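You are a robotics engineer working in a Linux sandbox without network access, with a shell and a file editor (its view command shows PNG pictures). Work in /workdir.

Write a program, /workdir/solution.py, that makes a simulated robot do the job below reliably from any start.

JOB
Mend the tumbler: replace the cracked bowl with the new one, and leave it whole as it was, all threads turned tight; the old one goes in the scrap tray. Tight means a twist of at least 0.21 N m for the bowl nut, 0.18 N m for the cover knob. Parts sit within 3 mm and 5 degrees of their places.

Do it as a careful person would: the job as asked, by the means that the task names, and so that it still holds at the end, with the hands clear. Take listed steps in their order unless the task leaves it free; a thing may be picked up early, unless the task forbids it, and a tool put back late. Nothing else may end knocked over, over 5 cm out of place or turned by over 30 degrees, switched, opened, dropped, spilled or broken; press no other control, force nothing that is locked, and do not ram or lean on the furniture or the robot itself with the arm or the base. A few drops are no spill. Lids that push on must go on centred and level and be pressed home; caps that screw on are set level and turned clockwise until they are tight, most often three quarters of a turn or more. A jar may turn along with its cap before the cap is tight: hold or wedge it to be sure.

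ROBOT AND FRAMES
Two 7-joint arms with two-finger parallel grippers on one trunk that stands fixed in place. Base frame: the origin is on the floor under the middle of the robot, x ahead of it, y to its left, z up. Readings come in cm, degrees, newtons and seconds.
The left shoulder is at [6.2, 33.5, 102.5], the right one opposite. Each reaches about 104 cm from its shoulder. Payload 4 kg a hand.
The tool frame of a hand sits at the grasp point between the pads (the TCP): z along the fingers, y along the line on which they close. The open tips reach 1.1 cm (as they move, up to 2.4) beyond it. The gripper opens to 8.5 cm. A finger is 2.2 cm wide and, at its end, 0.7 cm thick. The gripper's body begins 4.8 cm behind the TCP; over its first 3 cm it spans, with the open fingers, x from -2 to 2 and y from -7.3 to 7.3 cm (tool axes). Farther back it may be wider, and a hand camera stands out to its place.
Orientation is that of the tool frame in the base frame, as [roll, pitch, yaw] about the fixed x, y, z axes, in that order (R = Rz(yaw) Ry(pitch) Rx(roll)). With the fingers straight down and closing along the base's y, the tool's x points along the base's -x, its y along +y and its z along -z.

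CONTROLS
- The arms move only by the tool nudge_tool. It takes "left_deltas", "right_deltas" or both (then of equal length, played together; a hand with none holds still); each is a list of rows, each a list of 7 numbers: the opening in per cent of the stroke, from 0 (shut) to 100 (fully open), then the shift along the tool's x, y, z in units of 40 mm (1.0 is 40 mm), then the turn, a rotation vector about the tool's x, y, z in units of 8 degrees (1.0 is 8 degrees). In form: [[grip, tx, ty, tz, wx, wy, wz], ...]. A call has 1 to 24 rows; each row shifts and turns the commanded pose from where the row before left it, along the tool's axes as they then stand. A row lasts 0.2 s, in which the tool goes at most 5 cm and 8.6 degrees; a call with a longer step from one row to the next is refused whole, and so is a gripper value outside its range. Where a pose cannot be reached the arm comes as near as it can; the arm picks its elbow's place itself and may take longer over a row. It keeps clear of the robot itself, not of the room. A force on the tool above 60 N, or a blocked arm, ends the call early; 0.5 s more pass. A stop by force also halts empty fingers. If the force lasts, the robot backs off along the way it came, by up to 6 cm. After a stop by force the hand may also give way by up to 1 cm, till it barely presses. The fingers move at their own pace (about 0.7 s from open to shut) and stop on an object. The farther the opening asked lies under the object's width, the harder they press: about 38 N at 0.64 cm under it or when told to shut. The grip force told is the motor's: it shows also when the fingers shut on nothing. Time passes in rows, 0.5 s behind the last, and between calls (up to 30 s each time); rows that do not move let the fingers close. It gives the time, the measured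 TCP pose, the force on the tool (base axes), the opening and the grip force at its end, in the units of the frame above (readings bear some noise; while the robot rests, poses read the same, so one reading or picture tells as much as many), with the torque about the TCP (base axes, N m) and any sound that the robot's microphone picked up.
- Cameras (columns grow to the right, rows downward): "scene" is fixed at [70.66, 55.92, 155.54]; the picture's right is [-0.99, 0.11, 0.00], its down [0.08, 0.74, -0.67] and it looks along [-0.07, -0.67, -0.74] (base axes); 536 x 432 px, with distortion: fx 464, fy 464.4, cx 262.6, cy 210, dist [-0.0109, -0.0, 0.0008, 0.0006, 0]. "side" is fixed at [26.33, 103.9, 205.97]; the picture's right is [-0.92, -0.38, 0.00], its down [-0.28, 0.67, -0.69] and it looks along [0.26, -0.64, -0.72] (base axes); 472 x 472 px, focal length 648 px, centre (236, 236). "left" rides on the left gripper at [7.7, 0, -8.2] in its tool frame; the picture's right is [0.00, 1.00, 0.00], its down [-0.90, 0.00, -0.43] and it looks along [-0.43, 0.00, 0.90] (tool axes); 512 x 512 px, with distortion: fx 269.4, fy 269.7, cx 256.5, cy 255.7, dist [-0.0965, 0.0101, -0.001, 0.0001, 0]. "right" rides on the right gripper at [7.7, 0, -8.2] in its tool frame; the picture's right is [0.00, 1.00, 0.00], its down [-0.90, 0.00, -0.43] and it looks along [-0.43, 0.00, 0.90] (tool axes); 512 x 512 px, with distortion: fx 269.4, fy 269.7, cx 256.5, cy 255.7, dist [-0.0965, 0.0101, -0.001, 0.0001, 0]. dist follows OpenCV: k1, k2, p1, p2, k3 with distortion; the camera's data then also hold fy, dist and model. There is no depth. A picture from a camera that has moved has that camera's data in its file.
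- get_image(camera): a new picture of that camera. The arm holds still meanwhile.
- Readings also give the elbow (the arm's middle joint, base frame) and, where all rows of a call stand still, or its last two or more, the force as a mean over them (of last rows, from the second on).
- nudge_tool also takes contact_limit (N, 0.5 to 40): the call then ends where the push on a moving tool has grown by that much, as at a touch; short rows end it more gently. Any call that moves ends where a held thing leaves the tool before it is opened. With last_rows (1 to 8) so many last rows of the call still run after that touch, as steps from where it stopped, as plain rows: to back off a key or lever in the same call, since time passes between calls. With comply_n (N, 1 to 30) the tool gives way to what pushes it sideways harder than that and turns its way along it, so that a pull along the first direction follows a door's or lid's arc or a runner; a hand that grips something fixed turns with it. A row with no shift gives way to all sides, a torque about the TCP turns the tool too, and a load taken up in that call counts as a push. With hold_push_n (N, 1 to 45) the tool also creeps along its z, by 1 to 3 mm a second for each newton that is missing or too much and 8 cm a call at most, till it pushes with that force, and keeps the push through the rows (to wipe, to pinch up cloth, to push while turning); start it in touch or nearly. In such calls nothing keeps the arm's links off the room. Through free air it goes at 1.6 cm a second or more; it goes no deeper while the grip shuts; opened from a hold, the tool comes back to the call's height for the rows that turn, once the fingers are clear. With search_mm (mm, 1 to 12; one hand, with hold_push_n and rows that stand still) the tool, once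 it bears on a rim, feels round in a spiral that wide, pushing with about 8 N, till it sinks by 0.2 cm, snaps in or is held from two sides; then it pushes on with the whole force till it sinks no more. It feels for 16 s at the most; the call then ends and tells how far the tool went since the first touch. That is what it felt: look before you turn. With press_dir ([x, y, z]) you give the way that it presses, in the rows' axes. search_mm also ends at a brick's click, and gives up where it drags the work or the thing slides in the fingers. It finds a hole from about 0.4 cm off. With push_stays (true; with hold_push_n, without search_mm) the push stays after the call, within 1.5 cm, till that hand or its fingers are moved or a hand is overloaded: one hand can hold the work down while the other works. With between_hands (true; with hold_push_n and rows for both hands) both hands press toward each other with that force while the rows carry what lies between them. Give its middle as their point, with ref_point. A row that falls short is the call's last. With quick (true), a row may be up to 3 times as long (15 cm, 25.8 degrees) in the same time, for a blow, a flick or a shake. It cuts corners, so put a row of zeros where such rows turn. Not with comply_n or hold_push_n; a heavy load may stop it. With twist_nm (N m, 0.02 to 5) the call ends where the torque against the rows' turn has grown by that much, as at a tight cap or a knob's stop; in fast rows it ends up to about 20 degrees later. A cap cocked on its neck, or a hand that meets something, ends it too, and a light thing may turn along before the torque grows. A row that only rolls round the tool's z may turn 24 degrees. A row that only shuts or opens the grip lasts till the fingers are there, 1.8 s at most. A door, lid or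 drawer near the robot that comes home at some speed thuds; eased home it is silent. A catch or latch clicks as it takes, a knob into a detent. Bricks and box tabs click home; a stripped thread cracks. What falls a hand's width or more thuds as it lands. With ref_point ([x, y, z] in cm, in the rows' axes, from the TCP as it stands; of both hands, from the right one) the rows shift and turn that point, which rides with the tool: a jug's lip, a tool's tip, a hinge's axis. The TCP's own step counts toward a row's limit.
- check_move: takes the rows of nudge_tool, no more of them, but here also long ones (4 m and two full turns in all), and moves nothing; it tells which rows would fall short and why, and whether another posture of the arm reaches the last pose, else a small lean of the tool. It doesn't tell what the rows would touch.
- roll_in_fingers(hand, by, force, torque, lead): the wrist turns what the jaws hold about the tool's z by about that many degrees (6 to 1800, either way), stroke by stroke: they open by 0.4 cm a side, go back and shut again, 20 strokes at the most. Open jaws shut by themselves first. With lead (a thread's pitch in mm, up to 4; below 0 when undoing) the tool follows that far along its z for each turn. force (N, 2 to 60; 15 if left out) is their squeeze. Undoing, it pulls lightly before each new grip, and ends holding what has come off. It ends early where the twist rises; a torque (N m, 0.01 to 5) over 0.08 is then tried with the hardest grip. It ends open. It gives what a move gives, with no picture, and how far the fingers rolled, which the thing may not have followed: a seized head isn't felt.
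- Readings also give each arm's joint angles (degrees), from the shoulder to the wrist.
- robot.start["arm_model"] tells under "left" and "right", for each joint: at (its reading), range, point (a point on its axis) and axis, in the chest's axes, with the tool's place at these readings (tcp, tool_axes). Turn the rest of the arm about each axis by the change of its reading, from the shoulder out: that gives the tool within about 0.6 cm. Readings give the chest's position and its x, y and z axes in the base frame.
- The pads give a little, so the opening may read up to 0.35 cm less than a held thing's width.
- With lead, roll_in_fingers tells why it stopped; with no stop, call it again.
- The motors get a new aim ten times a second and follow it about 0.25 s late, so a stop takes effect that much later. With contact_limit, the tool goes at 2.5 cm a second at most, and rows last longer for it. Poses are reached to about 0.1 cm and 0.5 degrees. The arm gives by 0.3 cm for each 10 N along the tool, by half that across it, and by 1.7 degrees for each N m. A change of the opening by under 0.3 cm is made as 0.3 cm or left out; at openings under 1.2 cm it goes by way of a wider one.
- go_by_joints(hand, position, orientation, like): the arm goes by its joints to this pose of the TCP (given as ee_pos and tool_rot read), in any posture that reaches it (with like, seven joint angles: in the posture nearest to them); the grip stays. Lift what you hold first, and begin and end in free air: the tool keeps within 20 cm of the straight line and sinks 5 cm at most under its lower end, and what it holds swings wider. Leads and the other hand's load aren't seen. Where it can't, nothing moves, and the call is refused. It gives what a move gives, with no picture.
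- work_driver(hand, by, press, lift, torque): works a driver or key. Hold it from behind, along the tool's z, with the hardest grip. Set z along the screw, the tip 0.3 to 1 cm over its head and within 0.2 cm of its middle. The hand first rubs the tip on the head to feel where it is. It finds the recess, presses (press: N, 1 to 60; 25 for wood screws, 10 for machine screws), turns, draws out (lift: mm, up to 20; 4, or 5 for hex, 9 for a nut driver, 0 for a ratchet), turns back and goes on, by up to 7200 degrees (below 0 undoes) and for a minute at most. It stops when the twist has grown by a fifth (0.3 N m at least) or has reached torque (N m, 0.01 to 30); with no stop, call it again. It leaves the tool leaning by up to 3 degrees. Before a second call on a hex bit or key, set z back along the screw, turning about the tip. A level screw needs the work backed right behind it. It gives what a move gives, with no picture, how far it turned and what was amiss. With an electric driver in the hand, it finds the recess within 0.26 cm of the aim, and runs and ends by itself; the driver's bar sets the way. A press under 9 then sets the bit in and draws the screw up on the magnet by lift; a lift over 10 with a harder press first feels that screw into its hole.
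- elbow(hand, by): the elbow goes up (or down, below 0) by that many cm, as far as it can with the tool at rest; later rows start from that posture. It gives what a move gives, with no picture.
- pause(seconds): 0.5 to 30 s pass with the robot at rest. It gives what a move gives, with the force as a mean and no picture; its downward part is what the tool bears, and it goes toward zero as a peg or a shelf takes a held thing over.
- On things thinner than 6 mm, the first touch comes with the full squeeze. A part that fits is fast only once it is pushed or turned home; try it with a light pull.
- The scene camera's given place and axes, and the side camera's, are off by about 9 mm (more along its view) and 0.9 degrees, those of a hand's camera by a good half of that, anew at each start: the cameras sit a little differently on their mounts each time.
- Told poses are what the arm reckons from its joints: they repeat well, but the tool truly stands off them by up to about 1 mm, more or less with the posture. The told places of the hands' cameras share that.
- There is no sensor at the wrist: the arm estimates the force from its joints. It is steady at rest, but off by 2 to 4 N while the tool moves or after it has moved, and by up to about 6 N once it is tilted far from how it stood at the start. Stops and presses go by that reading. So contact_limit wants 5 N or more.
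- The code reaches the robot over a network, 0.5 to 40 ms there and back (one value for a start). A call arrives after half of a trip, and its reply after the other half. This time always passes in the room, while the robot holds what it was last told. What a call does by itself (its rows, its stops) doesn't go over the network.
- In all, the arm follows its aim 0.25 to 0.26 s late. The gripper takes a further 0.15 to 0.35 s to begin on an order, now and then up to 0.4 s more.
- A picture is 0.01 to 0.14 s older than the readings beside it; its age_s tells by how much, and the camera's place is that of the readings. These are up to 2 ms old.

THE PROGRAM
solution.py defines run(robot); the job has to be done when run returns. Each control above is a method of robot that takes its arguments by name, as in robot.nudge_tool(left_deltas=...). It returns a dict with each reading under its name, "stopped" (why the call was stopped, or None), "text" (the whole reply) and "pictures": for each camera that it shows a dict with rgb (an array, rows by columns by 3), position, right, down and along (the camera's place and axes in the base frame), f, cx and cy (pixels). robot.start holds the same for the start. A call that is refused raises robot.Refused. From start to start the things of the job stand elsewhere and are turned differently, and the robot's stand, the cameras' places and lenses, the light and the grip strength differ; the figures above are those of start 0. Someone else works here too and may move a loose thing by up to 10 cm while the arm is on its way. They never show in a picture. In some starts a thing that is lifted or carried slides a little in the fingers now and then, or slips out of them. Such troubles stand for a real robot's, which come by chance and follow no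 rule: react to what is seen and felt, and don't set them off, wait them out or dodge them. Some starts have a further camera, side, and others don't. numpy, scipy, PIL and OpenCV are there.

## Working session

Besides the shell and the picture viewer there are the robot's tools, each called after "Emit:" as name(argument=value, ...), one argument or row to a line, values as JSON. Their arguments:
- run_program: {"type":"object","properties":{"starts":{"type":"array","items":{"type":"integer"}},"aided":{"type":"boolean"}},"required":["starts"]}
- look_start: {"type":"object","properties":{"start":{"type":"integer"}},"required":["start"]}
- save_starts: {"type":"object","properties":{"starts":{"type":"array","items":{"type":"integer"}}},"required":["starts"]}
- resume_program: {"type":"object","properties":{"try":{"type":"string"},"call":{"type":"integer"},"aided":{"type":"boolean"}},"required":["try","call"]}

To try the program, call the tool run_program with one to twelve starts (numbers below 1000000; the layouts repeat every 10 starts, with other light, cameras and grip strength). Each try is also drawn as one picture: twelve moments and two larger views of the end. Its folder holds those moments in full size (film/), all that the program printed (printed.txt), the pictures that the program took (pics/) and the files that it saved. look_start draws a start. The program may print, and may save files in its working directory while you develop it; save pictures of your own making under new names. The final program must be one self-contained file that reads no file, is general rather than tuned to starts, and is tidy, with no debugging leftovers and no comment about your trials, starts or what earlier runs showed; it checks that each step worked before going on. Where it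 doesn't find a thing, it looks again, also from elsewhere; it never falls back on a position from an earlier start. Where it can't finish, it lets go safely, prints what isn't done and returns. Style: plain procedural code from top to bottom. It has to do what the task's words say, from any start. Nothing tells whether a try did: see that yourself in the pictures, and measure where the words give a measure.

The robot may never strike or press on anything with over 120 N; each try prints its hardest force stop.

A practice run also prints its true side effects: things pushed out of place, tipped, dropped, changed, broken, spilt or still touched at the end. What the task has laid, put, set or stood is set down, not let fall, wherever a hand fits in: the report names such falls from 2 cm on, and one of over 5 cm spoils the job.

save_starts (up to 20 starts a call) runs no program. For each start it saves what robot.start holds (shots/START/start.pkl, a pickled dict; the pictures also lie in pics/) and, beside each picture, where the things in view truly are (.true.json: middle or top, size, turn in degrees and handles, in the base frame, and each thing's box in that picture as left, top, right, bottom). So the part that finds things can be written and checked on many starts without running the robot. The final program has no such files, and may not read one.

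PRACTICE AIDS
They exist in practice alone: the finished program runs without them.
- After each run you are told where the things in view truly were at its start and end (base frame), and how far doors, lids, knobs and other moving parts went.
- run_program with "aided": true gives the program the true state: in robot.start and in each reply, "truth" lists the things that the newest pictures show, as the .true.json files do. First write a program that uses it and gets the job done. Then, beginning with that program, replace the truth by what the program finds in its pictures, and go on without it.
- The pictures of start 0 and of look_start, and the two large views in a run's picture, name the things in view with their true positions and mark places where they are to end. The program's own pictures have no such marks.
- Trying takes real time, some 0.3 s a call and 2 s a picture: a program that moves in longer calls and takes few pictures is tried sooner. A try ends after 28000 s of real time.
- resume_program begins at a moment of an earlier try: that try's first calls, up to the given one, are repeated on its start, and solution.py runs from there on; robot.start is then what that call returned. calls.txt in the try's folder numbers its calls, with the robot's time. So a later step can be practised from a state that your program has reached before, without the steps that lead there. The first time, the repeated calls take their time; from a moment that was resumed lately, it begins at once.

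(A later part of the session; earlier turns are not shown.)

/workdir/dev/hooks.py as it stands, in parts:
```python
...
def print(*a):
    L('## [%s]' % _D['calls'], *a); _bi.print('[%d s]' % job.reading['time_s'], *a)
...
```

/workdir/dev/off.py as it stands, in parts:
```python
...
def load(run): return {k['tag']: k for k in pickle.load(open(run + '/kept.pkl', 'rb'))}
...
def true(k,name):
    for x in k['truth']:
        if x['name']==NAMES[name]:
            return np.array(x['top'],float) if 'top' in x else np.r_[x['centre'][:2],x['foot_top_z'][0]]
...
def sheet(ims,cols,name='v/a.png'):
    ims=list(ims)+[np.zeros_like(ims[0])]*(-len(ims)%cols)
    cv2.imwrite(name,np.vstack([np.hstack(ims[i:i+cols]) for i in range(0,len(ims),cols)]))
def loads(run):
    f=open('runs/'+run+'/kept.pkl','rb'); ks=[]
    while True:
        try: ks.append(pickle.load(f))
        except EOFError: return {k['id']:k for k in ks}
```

```bash
cd /workdir && cat dev/p3_motion.py
```

```text
# ---------------------------------------------------------------- moving the hand

def tool_pose():
    return (np.array(job.reading['right_ee_pos'], float),
            Rotation.from_euler('xyz', job.reading['right_tool_rot'], degrees=True).as_matrix())


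def bearing(point):
    return np.degrees(np.arctan2(point[1] - SHOULDER[1], point[0] - SHOULDER[0]))


def facing(point, tilt=0.0, turn=0.0):
    """Tool axes for work at this point: fingers down, leaning out by tilt, the camera on the far side."""
    return Rotation.from_euler('xyz', [180, -tilt, bearing(point) + turn], degrees=True).as_matrix()


def spare_reach(tcp, tool):
    return ARM_SPAN - np.linalg.norm(tcp - HAND_LENGTH * tool[:, 2] - SHOULDER)


def rows_between(start, old, point, tool, pace):
    """Steps (shift and turn, in the tool's axes) along the straight line from one pose to another."""
    turn = Rotation.from_matrix(old.T @ tool).as_rotvec(degrees=True)
    count = max(1, int(np.ceil(max(np.linalg.norm(point - start) / pace, np.linalg.norm(turn) / 8))))
    return [np.r_[(point - start) / count @ old @ Rotation.from_rotvec(turn * i / count, degrees=True).as_matrix(),
                  turn / count] for i in range(count)]


def as_deltas(steps, opening):
    return [[opening, *(step / [4, 4, 4, 8, 8, 8]).tolist()] for step in steps]


def play(steps, **limits):
    """Runs the steps and tells whether they ran to their end. A part that leaves the fingers is a setback."""
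    for first in range(0, len(steps), 24):
        rows = steps[first:first + 24]
        job.reading = job.robot.nudge_tool(right_deltas=as_deltas(rows, job.opening), **limits)
        tcp, tool = job.aim
        for row in rows:
            tcp, tool = tcp + tool @ row[:3], tool @ Rotation.from_rotvec(row[3:], degrees=True).as_matrix()
        job.aim = tool_pose() if job.reading['stopped'] else (tcp, tool)
        if job.held and job.reading['right_width'] < 2.4:
            name, job.held = job.held, None
            job.lost_at = at_height(tool_pose()[0], job.table)
            raise Setback(f'the {name} slipped out of the fingers')
        if job.reading['stopped']:
            return False
    return True


def set_opening(opening):
    if opening != job.opening:
        job.opening = opening
        play([np.zeros(6)])


def move(point, tool, pace=3.0, **limits):
    """Rows count from the pose last commanded, which is kept in job.aim."""
    return play(rows_between(*job.aim, point, tool, pace), **limits)


def is_near(pose, point, tool, within):
    return (np.linalg.norm(pose[0] - point) < within
            and Rotation.from_matrix(pose[1].T @ tool).magnitude() < within / 8)


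def go(point, tool, within=0.5):
    """Moves through free air, and corrects till the hand is that near."""
    for _ in range(4):
        if not is_near(job.aim, point, tool, 0.02) and not move(point, tool):
            raise Setback('the hand met something on its way')
        if is_near(tool_pose(), point, tool, within):
            return
        job.aim = tool_pose()
    if not is_near(tool_pose(), point, tool, within + 0.3):
        raise Setback('the arm fell short of its aim')


def feel_to(z, pace=0.25, force=6):
    """Moves the TCP straight up or down to this height, gently. Tells whether it got there without a touch."""
    tcp, tool = job.aim
    return move(at_height(tcp, z), tool, pace, contact_limit=force) and abs(tool_pose()[0][2] - z) < 0.2


def hand_turn():
    """How many degrees the upright hand stands anticlockwise of its middle position."""
    tcp, tool = job.aim
    return (np.degrees(np.arctan2(tool[1, 0], tool[0, 0])) - bearing(tcp) + 180) % 360 - 180


def roll_to(turn, follow_thread=False, **limits):
    """Rolls the upright hand to this turn, rising or sinking with the thread if asked to."""
    angle = hand_turn() - turn
    count = max(1, int(np.ceil(abs(angle) / 23.5)))
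    sink = follow_thread * THREAD_PITCH * angle / 360
    return play([np.array([0, 0, sink, 0, 0, angle]) / count] * count, **limits)


def cruise_heights():
    """Heights of the TCP at which the hand and its load clear the things on the bench, and the tumbler."""
    hang = -(tool_pose()[1] @ job.hold)[2] if job.held else FINGERTIP + 0.6
    return job.table + BOARD_TOP + BOWL['height'] + 1.2 + hang, job.table + ROD_TOP + 0.7 + hang


def by_tumbler(points):
    return apart(points, job.axis) < 17


def travel(point, tool, within=0.5):
    """Takes the hand to this point, or as near above it as is safe, passing over whatever stands between."""
    start, old = job.aim
    low, high = cruise_heights()
    safe = high if by_tumbler(start) else low
    if start[2] < safe - 0.3 and not feel_to(safe, pace=0.5, force=12):
        raise Setback('the hand caught on something as it rose')
    start = job.aim[0]
    end = at_height(point, max(point[2], high if by_tumbler(point) else low))
    shares = np.linspace(0, 1, 50)
    crossing = shares[by_tumbler(start + shares[:, None] * (end - start))]
    turn = Rotation.from_matrix(old.T @ tool).as_rotvec()
    for share in crossing[[0, -1]] if len(crossing) else []:
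        via = start + share * (end - start)
        if via[2] < high - 0.3:
            axes = old @ Rotation.from_rotvec(share * turn).as_matrix()
            via[2] = high
            while spare_reach(via, axes) < 0:
                via -= 0.01 * at_height(via - SHOULDER, 0)
            go(via, axes, within=1.0)
    go(end, tool, within)


def clearance(tcp, tool, name):
    """The least gap between the open hand and the things that stand about, other than this part."""
    balls = tcp + HAND_BALLS[:, :3] @ tool.T
    things = [(place, radius(other), PARTS[other]['height']) for other, place in job.places.items() if other != name]
    things.append((at_height(job.axis, job.table), radius('cover'), ROD_TOP + 0.6))
    return min(np.min(np.hypot(np.maximum(apart(balls, place) - size, 0),
                               np.maximum(balls[:, 2] - place[2] - height, 0)) - HAND_BALLS[:, 3])
               for place, size, height in things)


def grasp_point(name, place, tool):
    return place + PARTS[name]['grip'] * UP - 1.4 * tool[:, 2]


def approach(name, place):
    """Tool axes with which the hand best gets at the part; it leans more than usual only if it has to."""
    def merit(tool):
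        tcp = grasp_point(name, place, tool)
        return min(spare_reach(tcp, tool), 0) + min(clearance(tcp, tool, name), 0.8)

    tilt = PARTS[name]['tilt']
    return max((facing(place, lean, turn) for lean in (tilt, tilt + 12, tilt + 24)
                for turn in (0, 30, -30, 60, -60, 90, -90, 135, -135)), key=merit)


def look_down(point, tilt=0, height=0.0):
    """A view with the camera right above this point, from as low as is safe or from this height."""
    for lean in range(tilt, 46, 5):
        tool = facing(point, lean)
        tcp = point - tool @ job.mount[:3]
        low, high = cruise_heights()
        tcp[2] = max(height, high if by_tumbler(tcp) or by_tumbler(point) else low)
        if spare_reach(tcp, tool) > 0:
            break
    travel(tcp, tool)
    return look()


# ---------------------------------------------------------------- looking round

def survey():
    """A view of the whole bench."""
    set_opening(OPEN)
    travel(SURVEY_POINT, Rotation.from_euler('xyz', SURVEY_ANGLES, degrees=True).as_matrix())
    return look()


def bench_levels():
    return job.table + BOARD_TOP, job.table


def map_bench(view):
    """Notes where the new bowl, the tray and the board are, and how much bare room lies round each point."""
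    if 'new bowl' not in job.stack:
        found = patches(view, 'new bowl', job.table + BOARD_TOP)
        if found:
            job.places['new bowl'] = found[0]
    job.tray = find_tray(view)
    colours = colour_map(view, job.table + BOARD_TOP)
    if job.board is None:
        job.board = find_board(colours)
    behind_bowl = distance_inside(~colours['blue']) < 0.8
    bare = colours['green'] | behind_bowl | (np.abs(job.board) < 1.8)
    job.room = distance_inside(cv2.medianBlur(bare.astype(np.uint8), 5))


def cell_of(point):
    cell = np.round((point[:2] - BENCH[0, 0]) / CELL).astype(int)
    return tuple(np.clip(cell, 0, np.array(BENCH.shape[:2]) - 1))


def free_spot(name, taken=()):
    """The best place on the bench to lay this part, away from the taken places (each with its radius)."""
    size, tilt = radius(name), PARTS[name]['tilt']
    taken = [*taken, *job.blocked, *((place, radius(other)) for other, place in job.places.items() if other != name)]
    level = np.maximum(job.board - min(size, 3.0) - 1, -job.board - size - 0.5)
    best, spot = -np.inf, None
    for cell in map(tuple, 5 * np.argwhere(np.minimum(job.room - size, level)[::5, ::5] > 0)):
        place = at_height(BENCH[cell], job.table + BOARD_TOP * (job.board[cell] > 0))
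        tool = facing(place, tilt)
        tcp = grasp_point(name, place, tool)
        reach = spare_reach(tcp + 10 * UP, tool)
        if reach < 0:
            continue
        margin = min(job.room[cell] - size, level[cell], clearance(tcp, tool, name), apart(place, job.axis) - 17,
                     job.room[cell_of(tcp + tool @ job.mount[:3])] - 2,
                     *(apart(place, other) - max(size, 4) - other_size for other, other_size in taken))
        merit = (min(margin, 1.5) + 0.3 * min(margin, 3) + 0.08 * min(reach, 11) + 0.15 * min(job.room[cell], 9)
                 + 0.5 * (job.board[cell] > 0) - 0.015 * apart(place, job.axis))
        if margin > 0 and merit > best:
            best, spot = merit, place
    if spot is None:
        raise Setback(f'there is no room to lay the {name} down')
    return spot


def choose_spot(name):
    """Where this part goes when it comes off."""
    if name == 'old bowl':
        if job.tray is None:
            raise Setback('the scrap tray is not to be seen')
        return job.tray
    if name == 'knob' and 'cover' in job.stack and 'old bowl' in job.stack:
        return free_spot(name, [(free_spot('cover'), radius('cover') + 1)])
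    return free_spot(name)


def search(name):
    """Looks over the whole bench for a part, beginning where it was last known to be."""
    last = job.places[name]
    stands = [np.array([x, y, job.table]) for x in (60, 74) for y in (-62, -40, -18, 6)]
    for stand in [last, *sorted(stands, key=lambda point: apart(point, last))]:
        view = look_down(stand - [7, 0, 0], tilt=25, height=job.table + 26)
        pose = sight(view, name, last, bench_levels())
        if pose is not None:
            return pose
    raise Setback(f'the {name} is nowhere to be seen')


def locate(name):
    """Finds a part that lies on the bench. Gives its pose, and leaves the hand above it, ready to take it."""
    set_opening(OPEN)
    for _ in range(4):
        above = look_down(job.places[name], PARTS[name]['tilt'])
        seen = sight(above, name, job.places[name], bench_levels())
        if seen is None:
            seen = search(name)
        job.places[name] = at_height(seen, np.clip(seen[2], job.table, job.table + BOARD_TOP))
        if apart(seen, above['at']) > 1.5:
            continue
        tool = approach(name, job.places[name])
        tcp = grasp_point(name, job.places[name], tool)
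        travel(tcp, tool)
        if radius(name) < 2:
            feel_to(tcp[2] + 4, pace=0.5)
        pose = triangulate(above, look(), name, seen)
        if pose is not None:
            job.places[name] = pose[:3]
            return pose
    raise Setback(f'the {name} could not be made out clearly')


def on_rod(name):
    """Looks at the tumbler and notes where its rod stands. Gives the part's pose if it is on the rod."""
    set_opening(OPEN)
    marker = [part for part in job.stack if radius(part) > 2][-1]
    level = job.table + PARTS[marker]['seat']
    for _ in range(3):
        above = look_down(job.axis)
        seen = sight(above, marker, at_height(job.axis, level), [level])
        if seen is None or abs(seen[2] - level) > 1:
            break
        shift = apart(seen, job.axis)
        if marker == 'base' or shift > 0.25:
            job.axis = at_height(seen, job.table)
        if shift < 1:
            break
    seen = match(above, name, at_height(job.axis, job.table + PARTS[name]['seat']), 0.5, AT_ANY_HEIGHT)
    if seen is None:
        return None
    travel(job.axis, facing(job.axis))
    pose = triangulate(above, look(), name, seen)
    return pose if pose is not None and pose[2] > job.table + PARTS[name]['seat'] - 0.45 else None


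# ---------------------------------------------------------------- taking, carrying and laying down

def shut_on(name):
    set_opening(SHUT)
    if not 2.6 < job.reading['right_width'] < 3.4:
        set_opening(OPEN)
        raise Setback(f'the fingers did not close on the {name}')


def reach_round(name, place, tool):
    """Brings the open fingers down round the part."""
    tcp = grasp_point(name, place, tool)
    set_opening(OPEN)
    if apart(tool_pose()[0], tcp) > 2:
        travel(tcp, tool)
    go(at_height(tcp, job.aim[0][2]), tool, within=EXACTLY)
    if not feel_to(tcp[2], pace=0.45, force=7):
        raise Setback(f'the fingers met something above the {name}')


def take_hold(name, place):
    """Notes that the fingers now hold the part, which has this place."""
    tcp, tool = tool_pose()
    job.held, job.hold = name, (place - tcp) @ tool * [1, 0, 1]
    job.lost_at = at_height(place, job.table)
    job.places.pop(name, None)
    job.stack = [part for part in job.stack if part != name]


def held_place():
    tcp, tool = tool_pose()
    return tcp + tool @ job.hold


def held_pose():
    """How the camera sees the held part lie in the hand: its place and its axis, in the tool's axes."""
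    tcp, tool = tool_pose()
    pose = match(look(), job.held, held_place(), 0.5, AT_ANY_LEAN if radius(job.held) > 2 else AT_KNOWN_HEIGHT)
    return None if pose is None else np.array([pose[:3] - tcp, [pose[3], pose[4], 1]]) @ tool


def carry_to(point, within=0.5):
    """Carries the held part to above this point, keeping it upright."""
    tool = facing(point, job.tilt)
    travel(point - tool @ job.hold, tool, within)


def lower_onto(level, beyond=0.7):
    """Lowers the held part till it bears on something. Gives how far above the expected level that is."""
    above = np.inf
    while True:
        before = above
        feel_to(tool_pose()[0][2] + level - beyond - held_place()[2])
        above = held_place()[2] - level
        if above < 0.45 or before - above < 0.3:
            return above


def let_go():
    job.held = None
    set_opening(OPEN)


def lay_down():
    """Sets the held part down at its spot on the bench."""
    name = job.held
    carry_to(job.spot)
    if name == 'old bowl':
        tray = find_tray(look('left'))
        if tray is not None and apart(tray, job.spot) > 3.5:
            job.spot = job.tray = tray
            carry_to(job.spot)
    feel_to(tool_pose()[0][2] + job.spot[2] + 1.5 - held_place()[2], pace=0.5)
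    if lower_onto(job.spot[2], beyond=BOARD_TOP + 0.7) > 1.5:
        job.blocked.append((job.spot, 4))
        job.spot = free_spot(name)
        raise Setback(f'something lies where the {name} was to go')
    job.places[name] = at_height(job.spot, np.clip(held_place()[2], job.table, job.table + BOARD_TOP))
    let_go()
```

```bash
cd /workdir && cat dev/p4_task.py
```

```text
# ---------------------------------------------------------------- threads

def regrip(name, turn, rise=0.0):
    """Opens, rolls to this turn, and takes the threaded part again, which stands this far over its seat."""
    set_opening(AJAR)
    roll_to(turn)
    job.idle_torques.append(job.reading['right_wrist_torque'][2])
    tool = facing(job.axis, 0, turn)
    go(grasp_point(name, job.axis + (PARTS[name]['seat'] + rise) * UP, tool), tool, within=0.3)
    shut_on(name)


def comes_free(name):
    """Tries with two light pulls whether the gripped part is off its thread; if it is, the hand holds it."""
    for _ in range(2):
        z = tool_pose()[0][2]
        feel_to(z + 0.3, pace=0.15, force=7)
        if tool_pose()[0][2] < z + 0.15:
            return False
    tcp, tool = tool_pose()
    take_hold(name, tcp - grasp_point(name, np.zeros(3), tool))
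    feel_to(cruise_heights()[1], pace=0.5, force=12)
    roll_to(0)
    return True


def unscrew(name):
    """Turns the part off its thread, stroke by stroke, and ends holding it."""
    lead = THREAD_PITCH * STROKE / 360
    for stroke in range(14):
        rise = min(stroke * lead, THREAD_LENGTH)
        regrip(name, -STROKE / 2, rise)
        roll_to(STROKE / 2, follow_thread=True)
        if rise + 2 * lead > THREAD_LENGTH and comes_free(name):
            return
    raise Setback(f'the {name} does not come off its thread')


def felt_twist():
    """The torque about the upright, in N m, that turns the hand back, less what is read with empty fingers."""
    return job.reading['right_wrist_torque'][2] - np.mean(job.idle_torques[-16:])


def tighten(name):
    """Turns on in small steps till their mean twist is well over the one needed. Tells whether it came to that.

    The pads slip on the part at a twist that the thread bears, so it cannot be overdone.
    """
    regrip(name, 90)
    twists = []
    while len(twists) < 4 or (np.mean(twists[-8:]) > 0.12 and len(twists) < 24):
        roll_to(hand_turn() - 8)
        twists.append(felt_twist())
        if len(twists) >= 10 and np.mean(twists[-8:]) > PARTS[name]['twist'] + 0.04:
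            print(f'The {name} is tight: {np.mean(twists[-8:]):.2f} N m.')
            return True
    return False


def screw_on(name):
    """Turns the gripped part, which bears on the top of its thread, down till it is tight."""
    for stroke in range(16):
        ran_free = roll_to(-STROKE / 2, follow_thread=True, twist_nm=0.25) and felt_twist() < 0.18
        if not ran_free and tighten(name):
            return
        if stroke == 1 and comes_free(name):
            raise Setback(f'the {name} did not catch its thread')
        regrip(name, STROKE / 2)
    raise Setback(f'the {name} does not get tight')


# ---------------------------------------------------------------- the steps of the job

def find_tumbler(name):
    """Brings both arms to their stations, finds the tumbler by its cover, and calibrates the camera on it."""
    reading = job.reading
    steps = rows_between(np.array(reading['left_ee_pos']),
                         Rotation.from_euler('xyz', reading['left_tool_rot'], degrees=True).as_matrix(),
                         WATCH_POINT, Rotation.from_euler('xyz', WATCH_ANGLES, degrees=True).as_matrix(), 4.0)
    job.robot.nudge_tool(left_deltas=as_deltas(steps[:24], 100))
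    job.reading = job.robot.go_by_joints(hand='right', position=(SURVEY_POINT + job.stray).tolist(),
                                         orientation=SURVEY_ANGLES, like=SURVEY_JOINTS)
    job.aim = tool_pose()
    job.stray = np.array([4, 9 if job.stray[1] <= 0 else -9, -2])
    set_opening(OPEN)
    views = [look()]
    level = TABLE_HEIGHT + PARTS[name]['seat']
    poses = [match(views[0], name, place, 2.0, AT_ANY_HEIGHT) for place in patches(views[0], name, level)[:3]]
    poses = [pose for pose in poses if pose is not None]
    if not poses:
        raise Setback('the tumbler is not to be seen')
    job.axis = at_height(poses[0], TABLE_HEIGHT)
    heading = facing(job.axis)
    for out, aside, height, tilt, turn in ((-5, 0, 27, 30, 0), (-5, -4, 26, 0, 140), (-5, 4, 26, 0, 45),
                                           (-2, -4, 25, 0, -50), (0, 0, 25, 0, -145), (0, 0, 25, 0, 0)):
        go(job.axis + heading @ [out, aside, -height], facing(job.axis, tilt, turn))
        views.append(look())
    mount, place = calibrate(views, at_height(job.axis, level))
    if min(support(mounted(view, mount), name, upright(place)) for view in views) < 0.5:
        raise Setback('the views of the cover do not agree')
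    job.mount, job.table = mount, place[2] - PARTS[name]['seat']
    job.axis = at_height(place, job.table)


def lift_off(name, pose):
    """Takes the part that is on the rod into the hand."""
    job.tilt = PARTS[name]['tilt']
    place = at_height(job.axis, pose[2] if pose[2] > job.table + PARTS[name]['seat'] + 0.3
                      else job.table + PARTS[name]['seat'])
    reach_round(name, place, facing(job.axis, job.tilt))
    if 'twist' in PARTS[name]:
        unscrew(name)
    else:
        shut_on(name)
        take_hold(name, place)


def pick_up(name):
    """Finds the part on the bench and takes it into the hand. Tells whether it is held upright and as usual."""
    pose = locate(name)
    place, tool = pose[:3], approach(name, pose[:3])
    for level in bench_levels():
        if abs(place[2] - level) < 0.25:
            place = at_height(place, level)
    job.tilt = np.degrees(np.arccos(min(-tool[2, 2], 1)))
    reach_round(name, place, tool)
    shut_on(name)
    take_hold(name, place)
    job.spot = place
    return abs(job.tilt - PARTS[name]['tilt']) < 1 and np.hypot(*pose[3:5]) < 0.03


def take_off(name):
    """Takes the part off the tumbler and lays it down."""
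    if name not in job.places:
        map_bench(survey())
        job.spot = choose_spot(name)
        pose = on_rod(name)
        if pose is not None:
            lift_off(name, pose)
            lay_down()
            return
        if name in job.stack:
            raise Setback(f'the {name} is not to be seen on the tumbler')
        job.places[name] = job.lost_at
    locate(name)


def scrap(name):
    """Sees to it that the old bowl stands in the tray."""
    for _ in range(3):
        job.places.setdefault(name, job.lost_at)
        map_bench(survey())
        tray = choose_spot(name)
        pose = locate(name)
        if apart(pose, tray) < 3 and pose[2] < tray[2] + 0.6:
            return
        pick_up(name)
        job.spot = tray
        lay_down()
    raise Setback(f'the {name} does not stay in the tray')


def slide_onto_rod(name):
    """Fetches the part from the bench and lowers it down the rod till it bears on its seat or its thread."""
    if not pick_up(name):
        job.spot = free_spot(name)
        raise Setback(f'the {name} lay awkwardly and is laid down afresh')
    taken = held_pose()
    if taken is None or apart(taken[0], job.hold) > 0.3:
        raise Setback(f'the {name} does not sit squarely in the fingers')
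    carry_to(job.axis, within=EXACTLY)
    now = held_pose()
    if now is None or apart(now[0], taken[0]) > 0.1 or np.linalg.norm(now[1] - taken[1]) > 0.02:
        raise Setback(f'the {name} has slid in the fingers')
    seat = job.table + PARTS[name]['seat'] + (THREAD_LENGTH if 'twist' in PARTS[name] else 0)
    if abs(lower_onto(seat)) > 0.45:
        raise Setback(f'the {name} did not go down onto its seat')
    job.held = None


def put_on(name):
    """Puts the part in its place on the tumbler, tightens it if it has a thread, and checks how it sits."""
    pose = None if name in job.places else on_rod(name)
    if pose is None:
        job.places.setdefault(name, job.lost_at)
        slide_onto_rod(name)
    elif pose[2] > job.table + PARTS[name]['seat'] + (THREAD_LENGTH if 'twist' in PARTS[name] else 0) + 0.3:
        job.spot = free_spot(name)
        lift_off(name, pose)
        raise Setback(f'the {name} sat too high')
    elif 'twist' in PARTS[name]:
        reach_round(name, at_height(job.axis, pose[2]), facing(job.axis))
        shut_on(name)
    if 'twist' in PARTS[name]:
        screw_on(name)
    let_go()
    job.stack = [part for part in job.stack if part != name] + [name]
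    pose = on_rod(name)
    if pose is None or abs(pose[2] - job.table - PARTS[name]['seat']) > 0.3 or apart(pose, job.axis) > 0.3:
        job.stack.remove(name)
        raise Setback(f'the {name} does not sit in its place')
    if name == 'nut':
        job.axis = at_height(pose, job.table)


def free_the_hand():
    """Lays down what the hand holds, and opens it."""
    for _ in range(4):
        if job.held:
            try:
                lay_down()
            except (Setback, job.robot.Refused) as reason:
                print(f'Setback: {reason}.')
    if job.held:
        lower_onto(job.table)
    let_go()


def persist(step, name):
    """Does a step, beginning it again after a setback. Tells whether it was done."""
    for _ in range(6):
        try:
            step(name)
            return True
        except (Setback, job.robot.Refused) as reason:
            print(f'Setback: {reason}.')
            free_the_hand()
    return False


STEPS = [(find_tumbler, 'cover', 'find the tumbler'),
         (take_off, 'knob', 'unscrew the knob'),
         (take_off, 'cover', 'take off the cover'),
         (take_off, 'nut', 'unscrew the nut'),
         (take_off, 'washer', 'take off the washer'),
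         (take_off, 'old bowl', 'take off the cracked bowl'),
         (scrap, 'old bowl', 'put the cracked bowl in the tray'),
         (put_on, 'new bowl', 'put on the new bowl'),
         (put_on, 'washer', 'put on the washer'),
         (put_on, 'nut', 'screw the nut tight'),
         (put_on, 'cover', 'put on the cover'),
         (put_on, 'knob', 'screw the knob tight'),
         (scrap, 'old bowl', 'check that the cracked bowl is still in the tray')]


def begin(robot):
    vars(job).update(robot=robot, reading=robot.start, opening=100, table=TABLE_HEIGHT, axis=None, tray=None, board=None,
                     held=None, hold=None, tilt=0, spot=None, lost_at=None, places={}, blocked=[],
                     stray=np.zeros(3), idle_torques=[],
                     stack=['base', 'old bowl', 'washer', 'nut', 'cover', 'knob'])
    tcp, tool = job.aim = tool_pose()
    told = view_of(robot.start['pictures']['right'])
    job.mount = np.r_[(told['at'] - tcp) @ tool, Rotation.from_matrix(tool.T @ told['axes']).as_rotvec()]


def run(robot):
    begin(robot)
    for index, (step, name, _) in enumerate(STEPS):
        if not persist(step, name):
            print('Not done: ' + '; '.join(words for _, _, words in STEPS[index:]) + '.')
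            break
    else:
        print('The tumbler is mended and the cracked bowl is in the tray.')
    if job.axis is not None:
        persist(lambda _: survey(), None)
```

```bash
cd /workdir && cat dev/hooks.py && cat dev/ed.py && cat dev/lg.py && cat dev/off.py && ls dev runs
```

```text
# ================================================================ DEV HOOKS
import pickle as _pk, os as _os, time as _time, traceback as _tb, builtins as _bi
np.set_printoptions(precision=3, suppress=True, linewidth=200)
_log = open('log.txt', 'w')
FALLBACK = True
_D = dict(calls=0, truth=None, kept=[], n=0)
_NAMES = {'base': 'vibratory tumbler base', 'old bowl': 'cracked bowl', 'new bowl': 'new bowl', 'washer': 'spacer washer', 'nut': 'bowl nut', 'cover': 'tumbler cover', 'knob': 'cover knob', 'tray': 'scrap tray'}
def L(*a):
    _log.write(' '.join(str(x) for x in a) + '\n'); _log.flush()
def print(*a):
    L('## [%s]' % _D['calls'], *a); _bi.print('[%d s]' % job.reading['time_s'], *a)
def _true(name):
    for x in _D['truth'] or []:
        if x['name'] == _NAMES[name] and ('centre' in x or 'top' in x):
            return np.r_[x['top'], 0] if 'top' in x else np.r_[x['centre'][:2], x['foot_top_z'][0], x['tilt']]
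class _Spy:
    def __init__(s, r): s.r = r; s.start = r.start; s.Refused = r.Refused
    def __getattr__(s, name):
        f = getattr(s.r, name)
        def g(**kw):
            _D['calls'] += 1
            if job.reading['time_s'] > _D.get('cap', 1400): raise SystemExit('dev cap')
            try:
                r = f(**kw)
            except Exception as e:
                L('   REFUSED', name, e); raise
            if name == 'get_image':
                t = r.get('truth'); _D['truth'] = t.get('things', t) if isinstance(t, dict) else t
                _D['pic'] = r['pictures'][kw['camera']]
            elif name == 'pause':
                L('   . %d pause T %s F %s' % (_D['calls'], r['right_wrist_torque'], r['right_wrist_force']))
            else:
                rows = kw.get('right_deltas')
                what = '%s x%d g%s %s' % ('n', len(rows), rows[0][0], np.round(np.sum(rows, 0)[1:] * [4, 4, 4, 8, 8, 8], 2).tolist()) if rows else name
                lim = {k: v for k, v in kw.items() if k in ('contact_limit', 'twist_nm', 'hold_push_n', 'search_mm', 'comply_n')}
                snd = [l for l in r['text'].split('\n') if 'sound' in l.lower() or 'hear' in l.lower() or 'microph' in l.lower()]
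                L('   . %d %s %s t%.0f p%s r%s F%s T%s w%s %s %s' % (_D['calls'], what, lim or '', r['time_s'], r['right_ee_pos'], r['right_tool_rot'], r['right_wrist_force'], r['right_wrist_torque'][2], r['right_width'], ('STOP ' + str(r['stopped'])[:150]) if r['stopped'] else '', snd or ''))
            return r
        return g
_look = look
def look(camera='right'):
    v = _look(camera)
    _D['n'] += 1
    v['id'] = _D['n']
    import inspect
    tag = '/'.join(f.function for f in inspect.stack()[1:4][::-1])
    L('  pic %d (call %d) %s' % (v['id'], _D['calls'], tag))
    _pk.dump(dict(id=v['id'], tag=tag, step=_D.get('step'), pic=_D['pic'], read={k: x for k, x in job.reading.items() if k not in ('pictures', 'truth', 'text')}, truth=_D['truth'], mount=job.mount, table=job.table, camera=camera, held=job.held, hold=job.hold), open('kept.pkl', 'ab'))
    return v
def _err(name, pose):
    t = _true(name)
    return '' if t is None else ('err %s' % (pose[:3] - t[:3]).round(2) if pose is not None else 'true %s' % t[:3]) + (' ttilt %s' % t[3] if t[3] else '')
_match = match
def match(view, name, place, span, leeway=AT_KNOWN_HEIGHT):
    pose = _match(view, name, place, span, leeway)
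    L('    match', name, 'pic', view.get('id'), 'near', np.round(place, 2), '->', None if pose is None else '%s sup %.2f' % (pose.round(3), support(view, name, pose)), _err(name, pose))
    t = _true(name)
    if FALLBACK and pose is None and t is not None and apart(t, place) < span and abs(t[2] - place[2]) < 0.6:
        L('    FALLBACK match', name); return upright(t[:3])
    return pose
_tri = triangulate
def triangulate(above, aslant, name, seen):
    pose = _tri(above, aslant, name, seen)
    L('  TRI', name, None if pose is None else '%s sup %.2f %.2f' % (pose.round(3), support(above, name, pose), support(aslant, name, pose)), _err(name, pose), 'axis', job.axis[:2], 'base', _true('base'))
    t = _true(name)
    if FALLBACK and pose is None and t is not None and apart(t, seen) < 0.5:
        L('    FALLBACK tri', name); return upright(t[:3])
    return pose
_hp = held_pose
def held_pose():
    p = _hp(); t = _true(job.held); tcp, tool = tool_pose()
    L('  HELD', job.held, None if p is None else (p[0] - job.hold, p[1]), 'true', None if t is None else ((t[:3] - tcp) @ tool - job.hold, t[3]))
    return p
_lt = lower_onto
def lower_onto(z, **kw):
    r = _lt(z, **kw); L('  LOWER', job.held, 'onto %.2f above %.2f' % (z, r)); return r
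_ft = find_tray
def find_tray(view):
    p = _ft(view); L('  TRAY', p, _err('tray', p)); return p
_ftw = felt_twist
def felt_twist():
    r = _ftw(); L('  TWIST %.3f yaw %s' % (r, job.reading['right_tool_rot'][2])); return r
_play = play
def play(steps, **limits):
    r = _play(steps, **limits)
    e = tool_pose()[0] - job.aim[0]
    _D.setdefault('aimerr', []).append(np.r_[e, job.opening])
    if np.linalg.norm(e) > 0.2 or (r and 'commanded pose' in job.reading['text']): L('  AIM off', e.round(2), 'commanded pose' in job.reading['text'])
    return r
_persist = persist
def persist(step, name):
    _D['step'] = '%s %s' % (step.__name__, name)
    L('STEP', _D['step'], 'call', _D['calls'], 't', job.reading['time_s'], 'cpu %.0f' % _time.process_time(), 'axis', job.axis, 'table', job.table, 'mount', job.mount)
    _pk.dump({k: v for k, v in vars(job).items() if k not in ('robot', 'reading')}, open('state_%d.pkl' % _D['calls'], 'wb'))
    return _persist(step, name)
_run = run
def run(robot):
    try:
        _run(_Spy(robot))
        e = np.array(_D['aimerr']); e = e[e[:, 3] > 30]; L('AIMERR', e.mean(0), e.std(0))
    except SystemExit:
        L('## dev cap')
    except Exception:
        L(_tb.format_exc()); raise
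import re
def sub(path, old, new):
    path='/workdir/dev/'+path
    s=open(path).read()
    assert s.count(old)==1, (path, old, s.count(old))
    open(path,'w').write(s.replace(old,new))
def subf(path, name, new):
    path='/workdir/dev/'+path
    s=open(path).read()
    m=re.search(r'^def %s\(.*?(?=^def |^# ---|^STEPS|\Z)'%name, s, re.S|re.M)
    open(path,'w').write(s[:m.start()]+(new.strip('\n')+'\n\n\n' if new else '')+s[m.end():])
P1,P2,P3,P4='p1_head.py','p2_vision.py','p3_motion.py','p4_task.py'
import sys,re
run,a,b=sys.argv[1],int(sys.argv[2]),int(sys.argv[3])
nop=len(sys.argv)>4
cur=0
for l in open(f'runs/{run}/log.txt'):
    m=re.match(r'   \. (\d+) ',l)
    if m: cur=int(m.group(1))
    if a<=cur<=b:
        if ' pause ' in l: continue
        l=l.strip().replace(', ',',').replace("'contact_limit': ",'cl').replace("'twist_nm': ",'tw').replace('-0.0,','0,').replace('0.0,','0,')
        l=re.sub(r' +',' ',l)
        if nop and (l.startswith('match') or l.startswith('pic')): continue
        print(l[:190])
import pickle,time,sys
exec(open('dev/p1_head.py').read()); exec(open('dev/p2_vision.py').read())
np.set_printoptions(precision=3, suppress=True, linewidth=200)
job.table=74.0
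def load(run): return {k['tag']: k for k in pickle.load(open(run + '/kept.pkl', 'rb'))}
NAMES={'base':'vibratory tumbler base','old bowl':'cracked bowl','new bowl':'new bowl','washer':'spacer washer','nut':'bowl nut','cover':'tumbler cover','knob':'cover knob','tray':'scrap tray'}
def true(k,name):
    for x in k['truth']:
        if x['name']==NAMES[name]:
            return np.array(x['top'],float) if 'top' in x else np.r_[x['centre'][:2],x['foot_top_z'][0]]
M0=np.r_[7.7,0,-8.23,Rotation.from_euler('zyx',[90,-25.5,0],degrees=True).as_rotvec()]
def V(k,mount):
    r=k['read']
    return mounted(dict(view_of(k['pic']),hand=(np.array(r['right_ee_pos']),Rotation.from_euler('xyz',r['right_tool_rot'],degrees=True).as_matrix(),r['right_width'])),mount)
def draw(view,name,pose,half=None,sc=3):
    im=view['rgb'][...,::-1].clip(0,255); im=(255*(im/255)**0.7).astype(np.uint8)
    pts,n,seen=outline(view,name,pose); px=project(view,pts)
    like=edge_likeness(view,px[None],n)[0]
    c=(px.max(0)+px.min(0))/2; half=half or (px.max(0)-px.min(0)).max()*0.75
    s=200/half
    A=np.array([[s,0,200-s*c[0]],[0,s,200-s*c[1]]])
    out=cv2.warpAffine(im,A,(400,400),flags=cv2.INTER_CUBIC)
    for p,se,l in zip(px,seen,like):
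        q=A@np.r_[p,1]
        cv2.circle(out,(int(round(q[0])),int(round(q[1]))),1,(255,0,0) if not se else (0,255,0) if l>0.3 else (0,0,255),-1)
    return out
def sheet(ims,cols,name='v/a.png'):
    ims=list(ims)+[np.zeros_like(ims[0])]*(-len(ims)%cols)
    cv2.imwrite(name,np.vstack([np.hstack(ims[i:i+cols]) for i in range(0,len(ims),cols)]))
def loads(run):
    f=open('runs/'+run+'/kept.pkl','rb'); ks=[]
    while True:
        try: ks.append(pickle.load(f))
        except EOFError: return {k['id']:k for k in ks}
dev:
base.py
build.sh
e1.py
e2.py
e3.py
e4.py
e5.py
e6.py
e7.py
ed.py
hooks.py
kin.py
lg.py
mont.py
off.py
p1_head.py
p2_vision.py
p3_motion.py
p4_task.py
show.py
t1.py
t10.py
t11.py
t12.py
t2.py
t3.py
t4.py
t5.py
t6.py
t7.py
t8.py
t9.py
vis.py
x_carry.py
x_strip.py

runs:
002_start0
003_start0
004_start0
005_start0
006_start0
006_start1
006_start2
006_start3
006_start4
006_start5
006_start6
006_start7
006_start8
006_start9
007_start0
008_start0
008_start1
008_start17
008_start19
008_start2
008_start3
008_start4
008_start5
008_start6
008_start7
008_start8
008_start9
009_start20
009_start21
009_start22
009_start23
010_start20
010_start21
010_start22
010_start23
011_start22
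011_start24
011_start25
011_start26
011_start27
011_start28
011_start29
011_start30
011_start31
011_start32
011_start33
011_start34
```

View /workdir/start0/pics/000_scene.png

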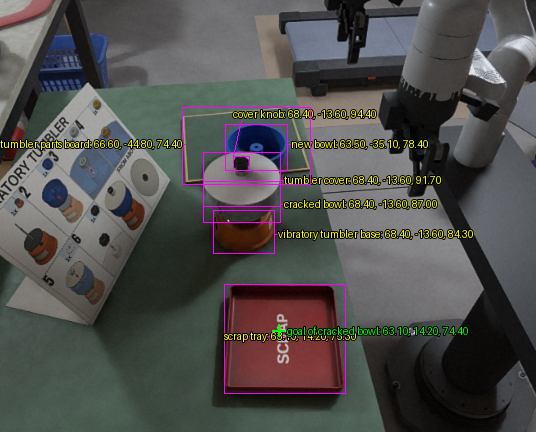

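```bash
cd /workdir && ls runs/009_start22 runs/011_start22 && cat dev/t12.py dev/x_carry.py && python3 -c "
import json
d=json.load(open('shots/0/pics/000_scene.true.json')) if False else None
" ; ls shots | head -30; ls shots/0 shots/0/pics
```

```text
runs/009_start22:
calls.txt
film
film.png
kept.pkl
log.txt
pics
printed.txt
solution.py
state_0.pkl
state_153.pkl
state_16.pkl
state_173.pkl
state_195.pkl
state_204.pkl
state_233.pkl
state_261.pkl
state_2739.pkl
state_2891.pkl
state_74.pkl
state_95.pkl

runs/011_start22:
calls.txt
film
film.png
kept.pkl
log.txt
pics
printed.txt
solution.py
state_0.pkl
state_18.pkl
exec(open('dev/off.py').read())
import re
for run in sys.argv[1:]:
    ks=loads(run); last={}
    print('==',run)
    for i,k in ks.items():
        for x in k['truth'] or []:
            if 'centre' in x:
                p=np.array(x['centre']); n=x['name']
                if n in last and np.linalg.norm(p-last[n][0])>0.35 and not k['held'] and last[n][1]==k['step'] and not k['step'].startswith('take_off') and not k['step'].startswith('put_on '+[a for a,b in NAMES.items() if b==n or a=='tray'][0]):
                    print('  moved',i,k['step'],n,last[n][0],p)
                elif n in last and np.linalg.norm(p-last[n][0])>0.35 and p[2]<80 and last[n][0][2]<80 and not k['held']: print('  moved*',i,k['step'],n,last[n][0],p,x['tilt'])
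                last[n]=(p,k['step'])
    w=None
    for l in open(f'runs/{run}/log.txt'):
        if l.startswith('STEP'): step=l[5:24]
        m=re.match(r"   \. (\d+) n x(\d+) g(\d+) \[(.*?)\] .*? w([0-9.]+) ",l)
        if m:
            d=np.array([float(v) for v in m[4].split(',')])
            if int(m[3])==20 and w and abs(float(m[5])-w)>0.035 and np.linalg.norm(d[:3])>1: print('  width',step,m[1],w,m[5])
            w=float(m[5]) if int(m[3])==20 else None
        if 'HELD' in l and 'true (' in l:
            t=[float(v) for v in re.search(r'true \(array\(\[(.*?)\]',l)[1].split(',')]
            if np.abs(t).max()>0.2: print('  ',l[:150].strip())

def _rel(tag):
    job.robot.get_image(camera='scene')
    tcp, tool = tool_pose()
    for x in _D['truth']:
        if x['name'] == 'new bowl':
            L('X', tag, 't', job.reading['time_s'], 'rel', (np.array(x['centre']) - tcp).round(2), 'at', x['centre'], 'tilt', x['tilt'], 'w', job.reading['right_width'], 'g', job.reading['right_grasp_force'])

def _carry(name):
    _rel('before')
    pick_up(name)
    home = job.spot
    _rel('gripped')
    feel_to(cruise_heights()[0], pace=0.5, force=12)
    _rel('lifted')
    tcp, tool = job.aim
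    go(tcp + [-8, -8, 8], tool); go(tcp, tool)
    _rel('carried')
    job.spot = home
    lay_down()

def _run(robot):
    begin(robot)
    persist(find_tumbler, 'cover')
    map_bench(survey())
    for k in range(9):
        persist(_carry, 'new bowl')
    name = 'knob'
    on_rod(name)
    reach_round(name, at_height(job.axis, job.table + PARTS[name]['seat']), facing(job.axis))
    r = robot.roll_in_fingers(hand='right', by=40, force=60, torque=0.6, lead=0.75)
    L('X roll', r['text'][:330].replace('\n', ' | '), [l for l in r['text'].split('\n') if 'roll' in l or 'sound' in l])
    job.reading = r; job.aim = tool_pose()
    job.robot.get_image(camera='scene')
    L('X yaws', {x['name']: x['yaw'] for x in _D['truth'] if 'knob' in x['name'] or 'base' in x['name']})
    job.opening = 0; set_opening(OPEN)
    travel(job.axis, facing(job.axis))
0
1
10
11
12
13
14
15
16
17
18
19
2
3
4
5
6
7
8
9
shots/0:
pics
start.pkl

shots/0/pics:
000_left.json
000_left.png
000_left.true.json
000_right.json
000_right.png
000_right.true.json
000_scene.json
000_scene.png
000_scene.true.json
000_side.json
000_side.png
000_side.true.json
```

```bash
cd /workdir && for r in runs/011_*; do echo "== $r $(grep -c '^X gripped' $r/log.txt)"; grep -n "slipped" $r/log.txt | head -3; done; grep -h "^X " runs/011_start22/log.txt | cut -c1-150 | head -16; cat runs/011_start22/printed.txt | tail -12 | cut -c1-300
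```

```text
== runs/011_start22 1
43:## [30] Setback: the new bowl slipped out of the fingers.
== runs/011_start24 9
== runs/011_start25 9
== runs/011_start26 9
== runs/011_start27 9
== runs/011_start28 9
== runs/011_start29 9
== runs/011_start30 5
152:## [111] Setback: the new bowl slipped out of the fingers.
== runs/011_start31 9
== runs/011_start32 9
== runs/011_start33 2
64:## [48] Setback: the new bowl slipped out of the fingers.
== runs/011_start34 9
X before t 39.2 rel [ 31.65 -13.14 -45.6 ] at [73.7, -40.1, 78.4] tilt 0 w 4.72 g 0.1
X gripped t 52.5 rel [ 0.55 -0.02 -2.3 ] at [73.7, -40.2, 78.4] tilt 0 w 3.21 g 34.8
X lifted t 56.5 rel [ 0.51 -0.04 -2.29] at [73.6, -40.2, 86.6] tilt 0 w 3.21 g 34.9
X before t 59.6 rel [  2.97   2.06 -18.45] at [68.0, -46.0, 78.4] tilt 0 w 4.72 g 0.1
  File "solution.py", line 947, in persist
    step(name)
    ~~~~^^^^^^
  File "solution.py", line 1106, in _carry
    pick_up(name)
    ~~~~~~~^^^^^^
  File "solution.py", line 843, in pick_up
    pose = locate(name)
  File "solution.py", line 601, in locate
    above = look_down(job.places[name], PARTS[name]['tilt'])
                      ~~~~~~~~~~^^^^^^
KeyError: 'new bowl'
```

```bash
cd /workdir && grep -n "STEP\|^##" runs/009_start22/log.txt | cut -c1-110 | head -30; cat shots/0/pics/000_scene.true.json | head -c 2500
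```

```text
1:STEP find_tumbler cover call 0 t 0.0 cpu 2 axis None table 74.0 mount [ 7.68  -0.06  -8.23  -0.351 -0.349  1
21:STEP take_off knob call 16 t 34.1 cpu 4 axis [ 66.451 -14.562  74.009] table 74.00880693687998 mount [ 7.27
86:STEP take_off cover call 74 t 173.1 cpu 7 axis [ 66.451 -14.562  74.009] table 74.00880693687998 mount [ 7.
114:STEP take_off nut call 95 t 208.8 cpu 9 axis [ 66.451 -14.562  74.009] table 74.00880693687998 mount [ 7.2
179:STEP take_off washer call 153 t 354.1 cpu 11 axis [ 66.451 -14.562  74.009] table 74.00880693687998 mount 
206:STEP take_off old bowl call 173 t 392.5 cpu 12 axis [ 66.451 -14.562  74.009] table 74.00880693687998 moun
236:STEP scrap old bowl call 195 t 436.5 cpu 15 axis [ 66.451 -14.562  74.009] table 74.00880693687998 mount [
250:STEP put_on new bowl call 204 t 452.5 cpu 16 axis [ 66.451 -14.562  74.009] table 74.00880693687998 mount 
292:STEP put_on washer call 233 t 498.5 cpu 18 axis [ 66.451 -14.562  74.009] table 74.00880693687998 mount [ 
333:STEP put_on nut call 261 t 536.1 cpu 18 axis [ 66.451 -14.562  74.009] table 74.00880693687998 mount [ 7.2
881:## [732] Setback: the nut does not get tight.
1862:## [1573] Setback: the nut does not get tight.
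2894:## [2461] Setback: the nut does not get tight.
3212:## [2733] The nut is tight: 0.32 N m.
3223:STEP put_on cover call 2739 t 3281.1 cpu 27 axis [ 66.435 -14.555  74.009] table 74.00880693687998 mount 
3244:## [2754] Setback: the cover slipped out of the fingers.
3328:## [2780] Setback: the cover could not be made out clearly.
3383:## [2805] Setback: the cover could not be made out clearly.
3443:## [2834] Setback: the cover could not be made out clearly.
3500:## [2862] Setback: the cover could not be made out clearly.
3558:## [2891] Setback: the cover could not be made out clearly.
3559:## [2891] Not done: put on the cover; screw the knob tight; check that the cracked bowl is still in the t
3560:STEP <lambda> None call 2891 t 3450.7 cpu 62 axis [ 66.435 -14.555  74.009] table 74.00880693687998 mount
{"time_s": 0.0, "things": [{"name": "vibratory tumbler base", "centre": [68.4, -13.6, 84.3], "size": [14.0, 14.0, 20.6], "yaw": -85.0, "tilt": 0, "foot_top_z": [74.0, 94.6], "box": [213, 210, 274, 253]}, {"name": "new bowl", "centre": [63.5, -35.1, 78.4], "size": [15.3, 15.3, 7.0], "yaw": -175.0, "tilt": 0, "foot_top_z": [74.9, 81.9], "box": [225, 124, 287, 170]}, {"name": "tumbler cover", "centre": [68.4, -13.6, 91.7], "size": [15.6, 15.6, 3.6], "yaw": -85.0, "tilt": 0, "foot_top_z": [89.9, 93.5], "box": [203, 152, 280, 206]}, {"name": "cover knob", "centre": [68.4, -13.6, 94.4], "size": [3.0, 3.0, 1.8], "yaw": -85.0, "tilt": 0, "foot_top_z": [93.5, 95.2], "box": [233, 156, 249, 170]}, {"name": "cracked bowl", "centre": [68.4, -13.6, 87.0], "size": [15.3, 15.3, 7.0], "yaw": -85.0, "tilt": 0, "foot_top_z": [83.5, 90.5], "box": [203, 181, 280, 222]}, {"name": "scrap tray", "top": [63.1, 14.2, 74.4], "size": [20.0, 20.0], "yaw": -96.0}, {"name": "scrap tray", "centre": [63.1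, 14.2, 75.3], "size": [21.0, 21.0, 2.6], "yaw": -96.0, "tilt": 0, "foot_top_z": [74.0, 76.6], "box": [224, 284, 345, 393]}, {"name": "tumbler parts board", "centre": [66.6, -44.8, 74.4], "size": [28.0, 32.0, 0.9], "yaw": -87.0, "tilt": 0, "foot_top_z": [74.0, 74.9], "box": [182, 107, 310, 184]}]}
```

```bash
cd /workdir && cat > /tmp/a.py <<'E'
exec(open('dev/off.py').read())
ks=loads('009_start22')
for i,k in ks.items():
    if i>=50 and i<64 or i<32: print(i,k['step'],k['tag'],k['read']['right_ee_pos'],k['held'])
ims=[cv2.resize(ks[i]['pic']['rgb'][...,::-1],(400,400)) for i in (13,14,18,21,25,26,53,54,55,56,57,58)]
sheet(ims,4)
print([x for x in ks[55]['truth'] if 'cover' in x['name']])
E
python3 /tmp/a.py
```

```text
1 find_tumbler cover persist/persist/find_tumbler [41.96, -26.99, 124.02] None
2 find_tumbler cover persist/persist/find_tumbler [61.15, -16.47, 100.94] None
3 find_tumbler cover persist/persist/find_tumbler [59.9, -12.78, 100.03] None
4 find_tumbler cover persist/persist/find_tumbler [62.35, -20.41, 100.08] None
5 find_tumbler cover persist/persist/find_tumbler [62.79, -11.85, 98.86] None
6 find_tumbler cover persist/persist/find_tumbler [65.88, -14.97, 99.1] None
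7 find_tumbler cover persist/persist/find_tumbler [65.9, -15.14, 98.85] None
8 take_off knob persist/take_off/survey [41.92, -26.99, 123.98] None
9 take_off knob take_off/on_rod/look_down [59.64, -17.14, 98.26] None
10 take_off knob persist/take_off/on_rod [66.42, -14.6, 98.09] None
11 take_off cover persist/take_off/survey [41.91, -26.92, 123.94] None
12 take_off cover take_off/on_rod/look_down [59.64, -17.11, 98.23] None
13 take_off cover persist/take_off/on_rod [66.48, -14.67, 98.2] None
14 take_off nut persist/take_off/survey [41.93, -27.01, 124.0] None
15 take_off nut take_off/on_rod/look_down [59.76, -17.04, 98.21] None
16 take_off nut persist/take_off/on_rod [66.46, -14.64, 98.24] None
17 take_off washer persist/take_off/survey [41.98, -27.03, 124.07] None
18 take_off washer take_off/on_rod/look_down [59.66, -17.15, 98.12] None
19 take_off washer persist/take_off/on_rod [66.55, -14.67, 98.19] None
20 take_off old bowl persist/take_off/survey [42.11, -26.96, 123.84] None
21 take_off old bowl take_off/on_rod/look_down [59.63, -17.09, 98.15] None
22 take_off old bowl persist/take_off/on_rod [66.46, -14.57, 98.24] None
23 take_off old bowl persist/take_off/lay_down [70.86, 10.97, 88.92] old bowl
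24 scrap old bowl persist/scrap/survey [42.09, -27.02, 123.94] None
25 scrap old bowl scrap/locate/look_down [68.89, 8.94, 86.07] None
26 scrap old bowl persist/scrap/locate [70.82, 10.94, 85.97] None
27 put_on new bowl pick_up/locate/look_down [70.27, -40.0, 85.98] None
28 put_on new bowl slide_onto_rod/pick_up/locate [73.16, -40.04, 85.98] None
29 put_on new bowl slide_onto_rod/held_pose/held_pose [73.14, -40.1, 80.64] new bowl
30 put_on new bowl slide_onto_rod/held_pose/held_pose [65.86, -14.69, 100.99] new bowl
31 put_on new bowl put_on/on_rod/look_down [59.64, -17.14, 98.22] None
50 put_on nut persist/put_on/on_rod [66.55, -14.64, 98.14] None
51 put_on cover pick_up/locate/look_down [57.06, -51.37, 85.94] None
52 put_on cover slide_onto_rod/pick_up/locate [62.62, -53.01, 86.12] None
53 put_on cover slide_onto_rod/held_pose/held_pose [62.65, -52.99, 80.06] cover
54 put_on cover put_on/on_rod/look_down [59.57, -17.05, 98.24] None
55 put_on cover pick_up/locate/look_down [60.41, -16.79, 98.22] None
56 put_on cover locate/search/look_down [56.02, -16.08, 99.95] None
57 put_on cover locate/search/look_down [49.91, -19.36, 100.0] None
58 put_on cover pick_up/locate/look_down [70.33, 14.91, 86.04] None
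59 put_on cover locate/search/look_down [64.52, 15.42, 100.04] None
60 put_on cover pick_up/locate/look_down [66.92, 6.99, 86.09] None
61 put_on cover locate/search/look_down [62.41, 8.47, 100.05] None
62 put_on cover slide_onto_rod/pick_up/locate [71.53, 11.17, 85.99] None
63 put_on cover pick_up/locate/look_down [67.05, 7.52, 86.0] None
[{'name': 'tumbler cover', 'centre': [66.4, -14.4, 93.5], 'size': [15.6, 15.6, 3.6], 'yaw': -107.0, 'tilt': 13, 'foot_top_z': [89.3, 97.7]}, {'name': 'cover knob', 'centre': [62.1, -34.1, 75.8], 'size': [3.0, 3.0, 1.8], 'yaw': -32.0, 'tilt': 0, 'foot_top_z': [74.9, 76.6]}]
```

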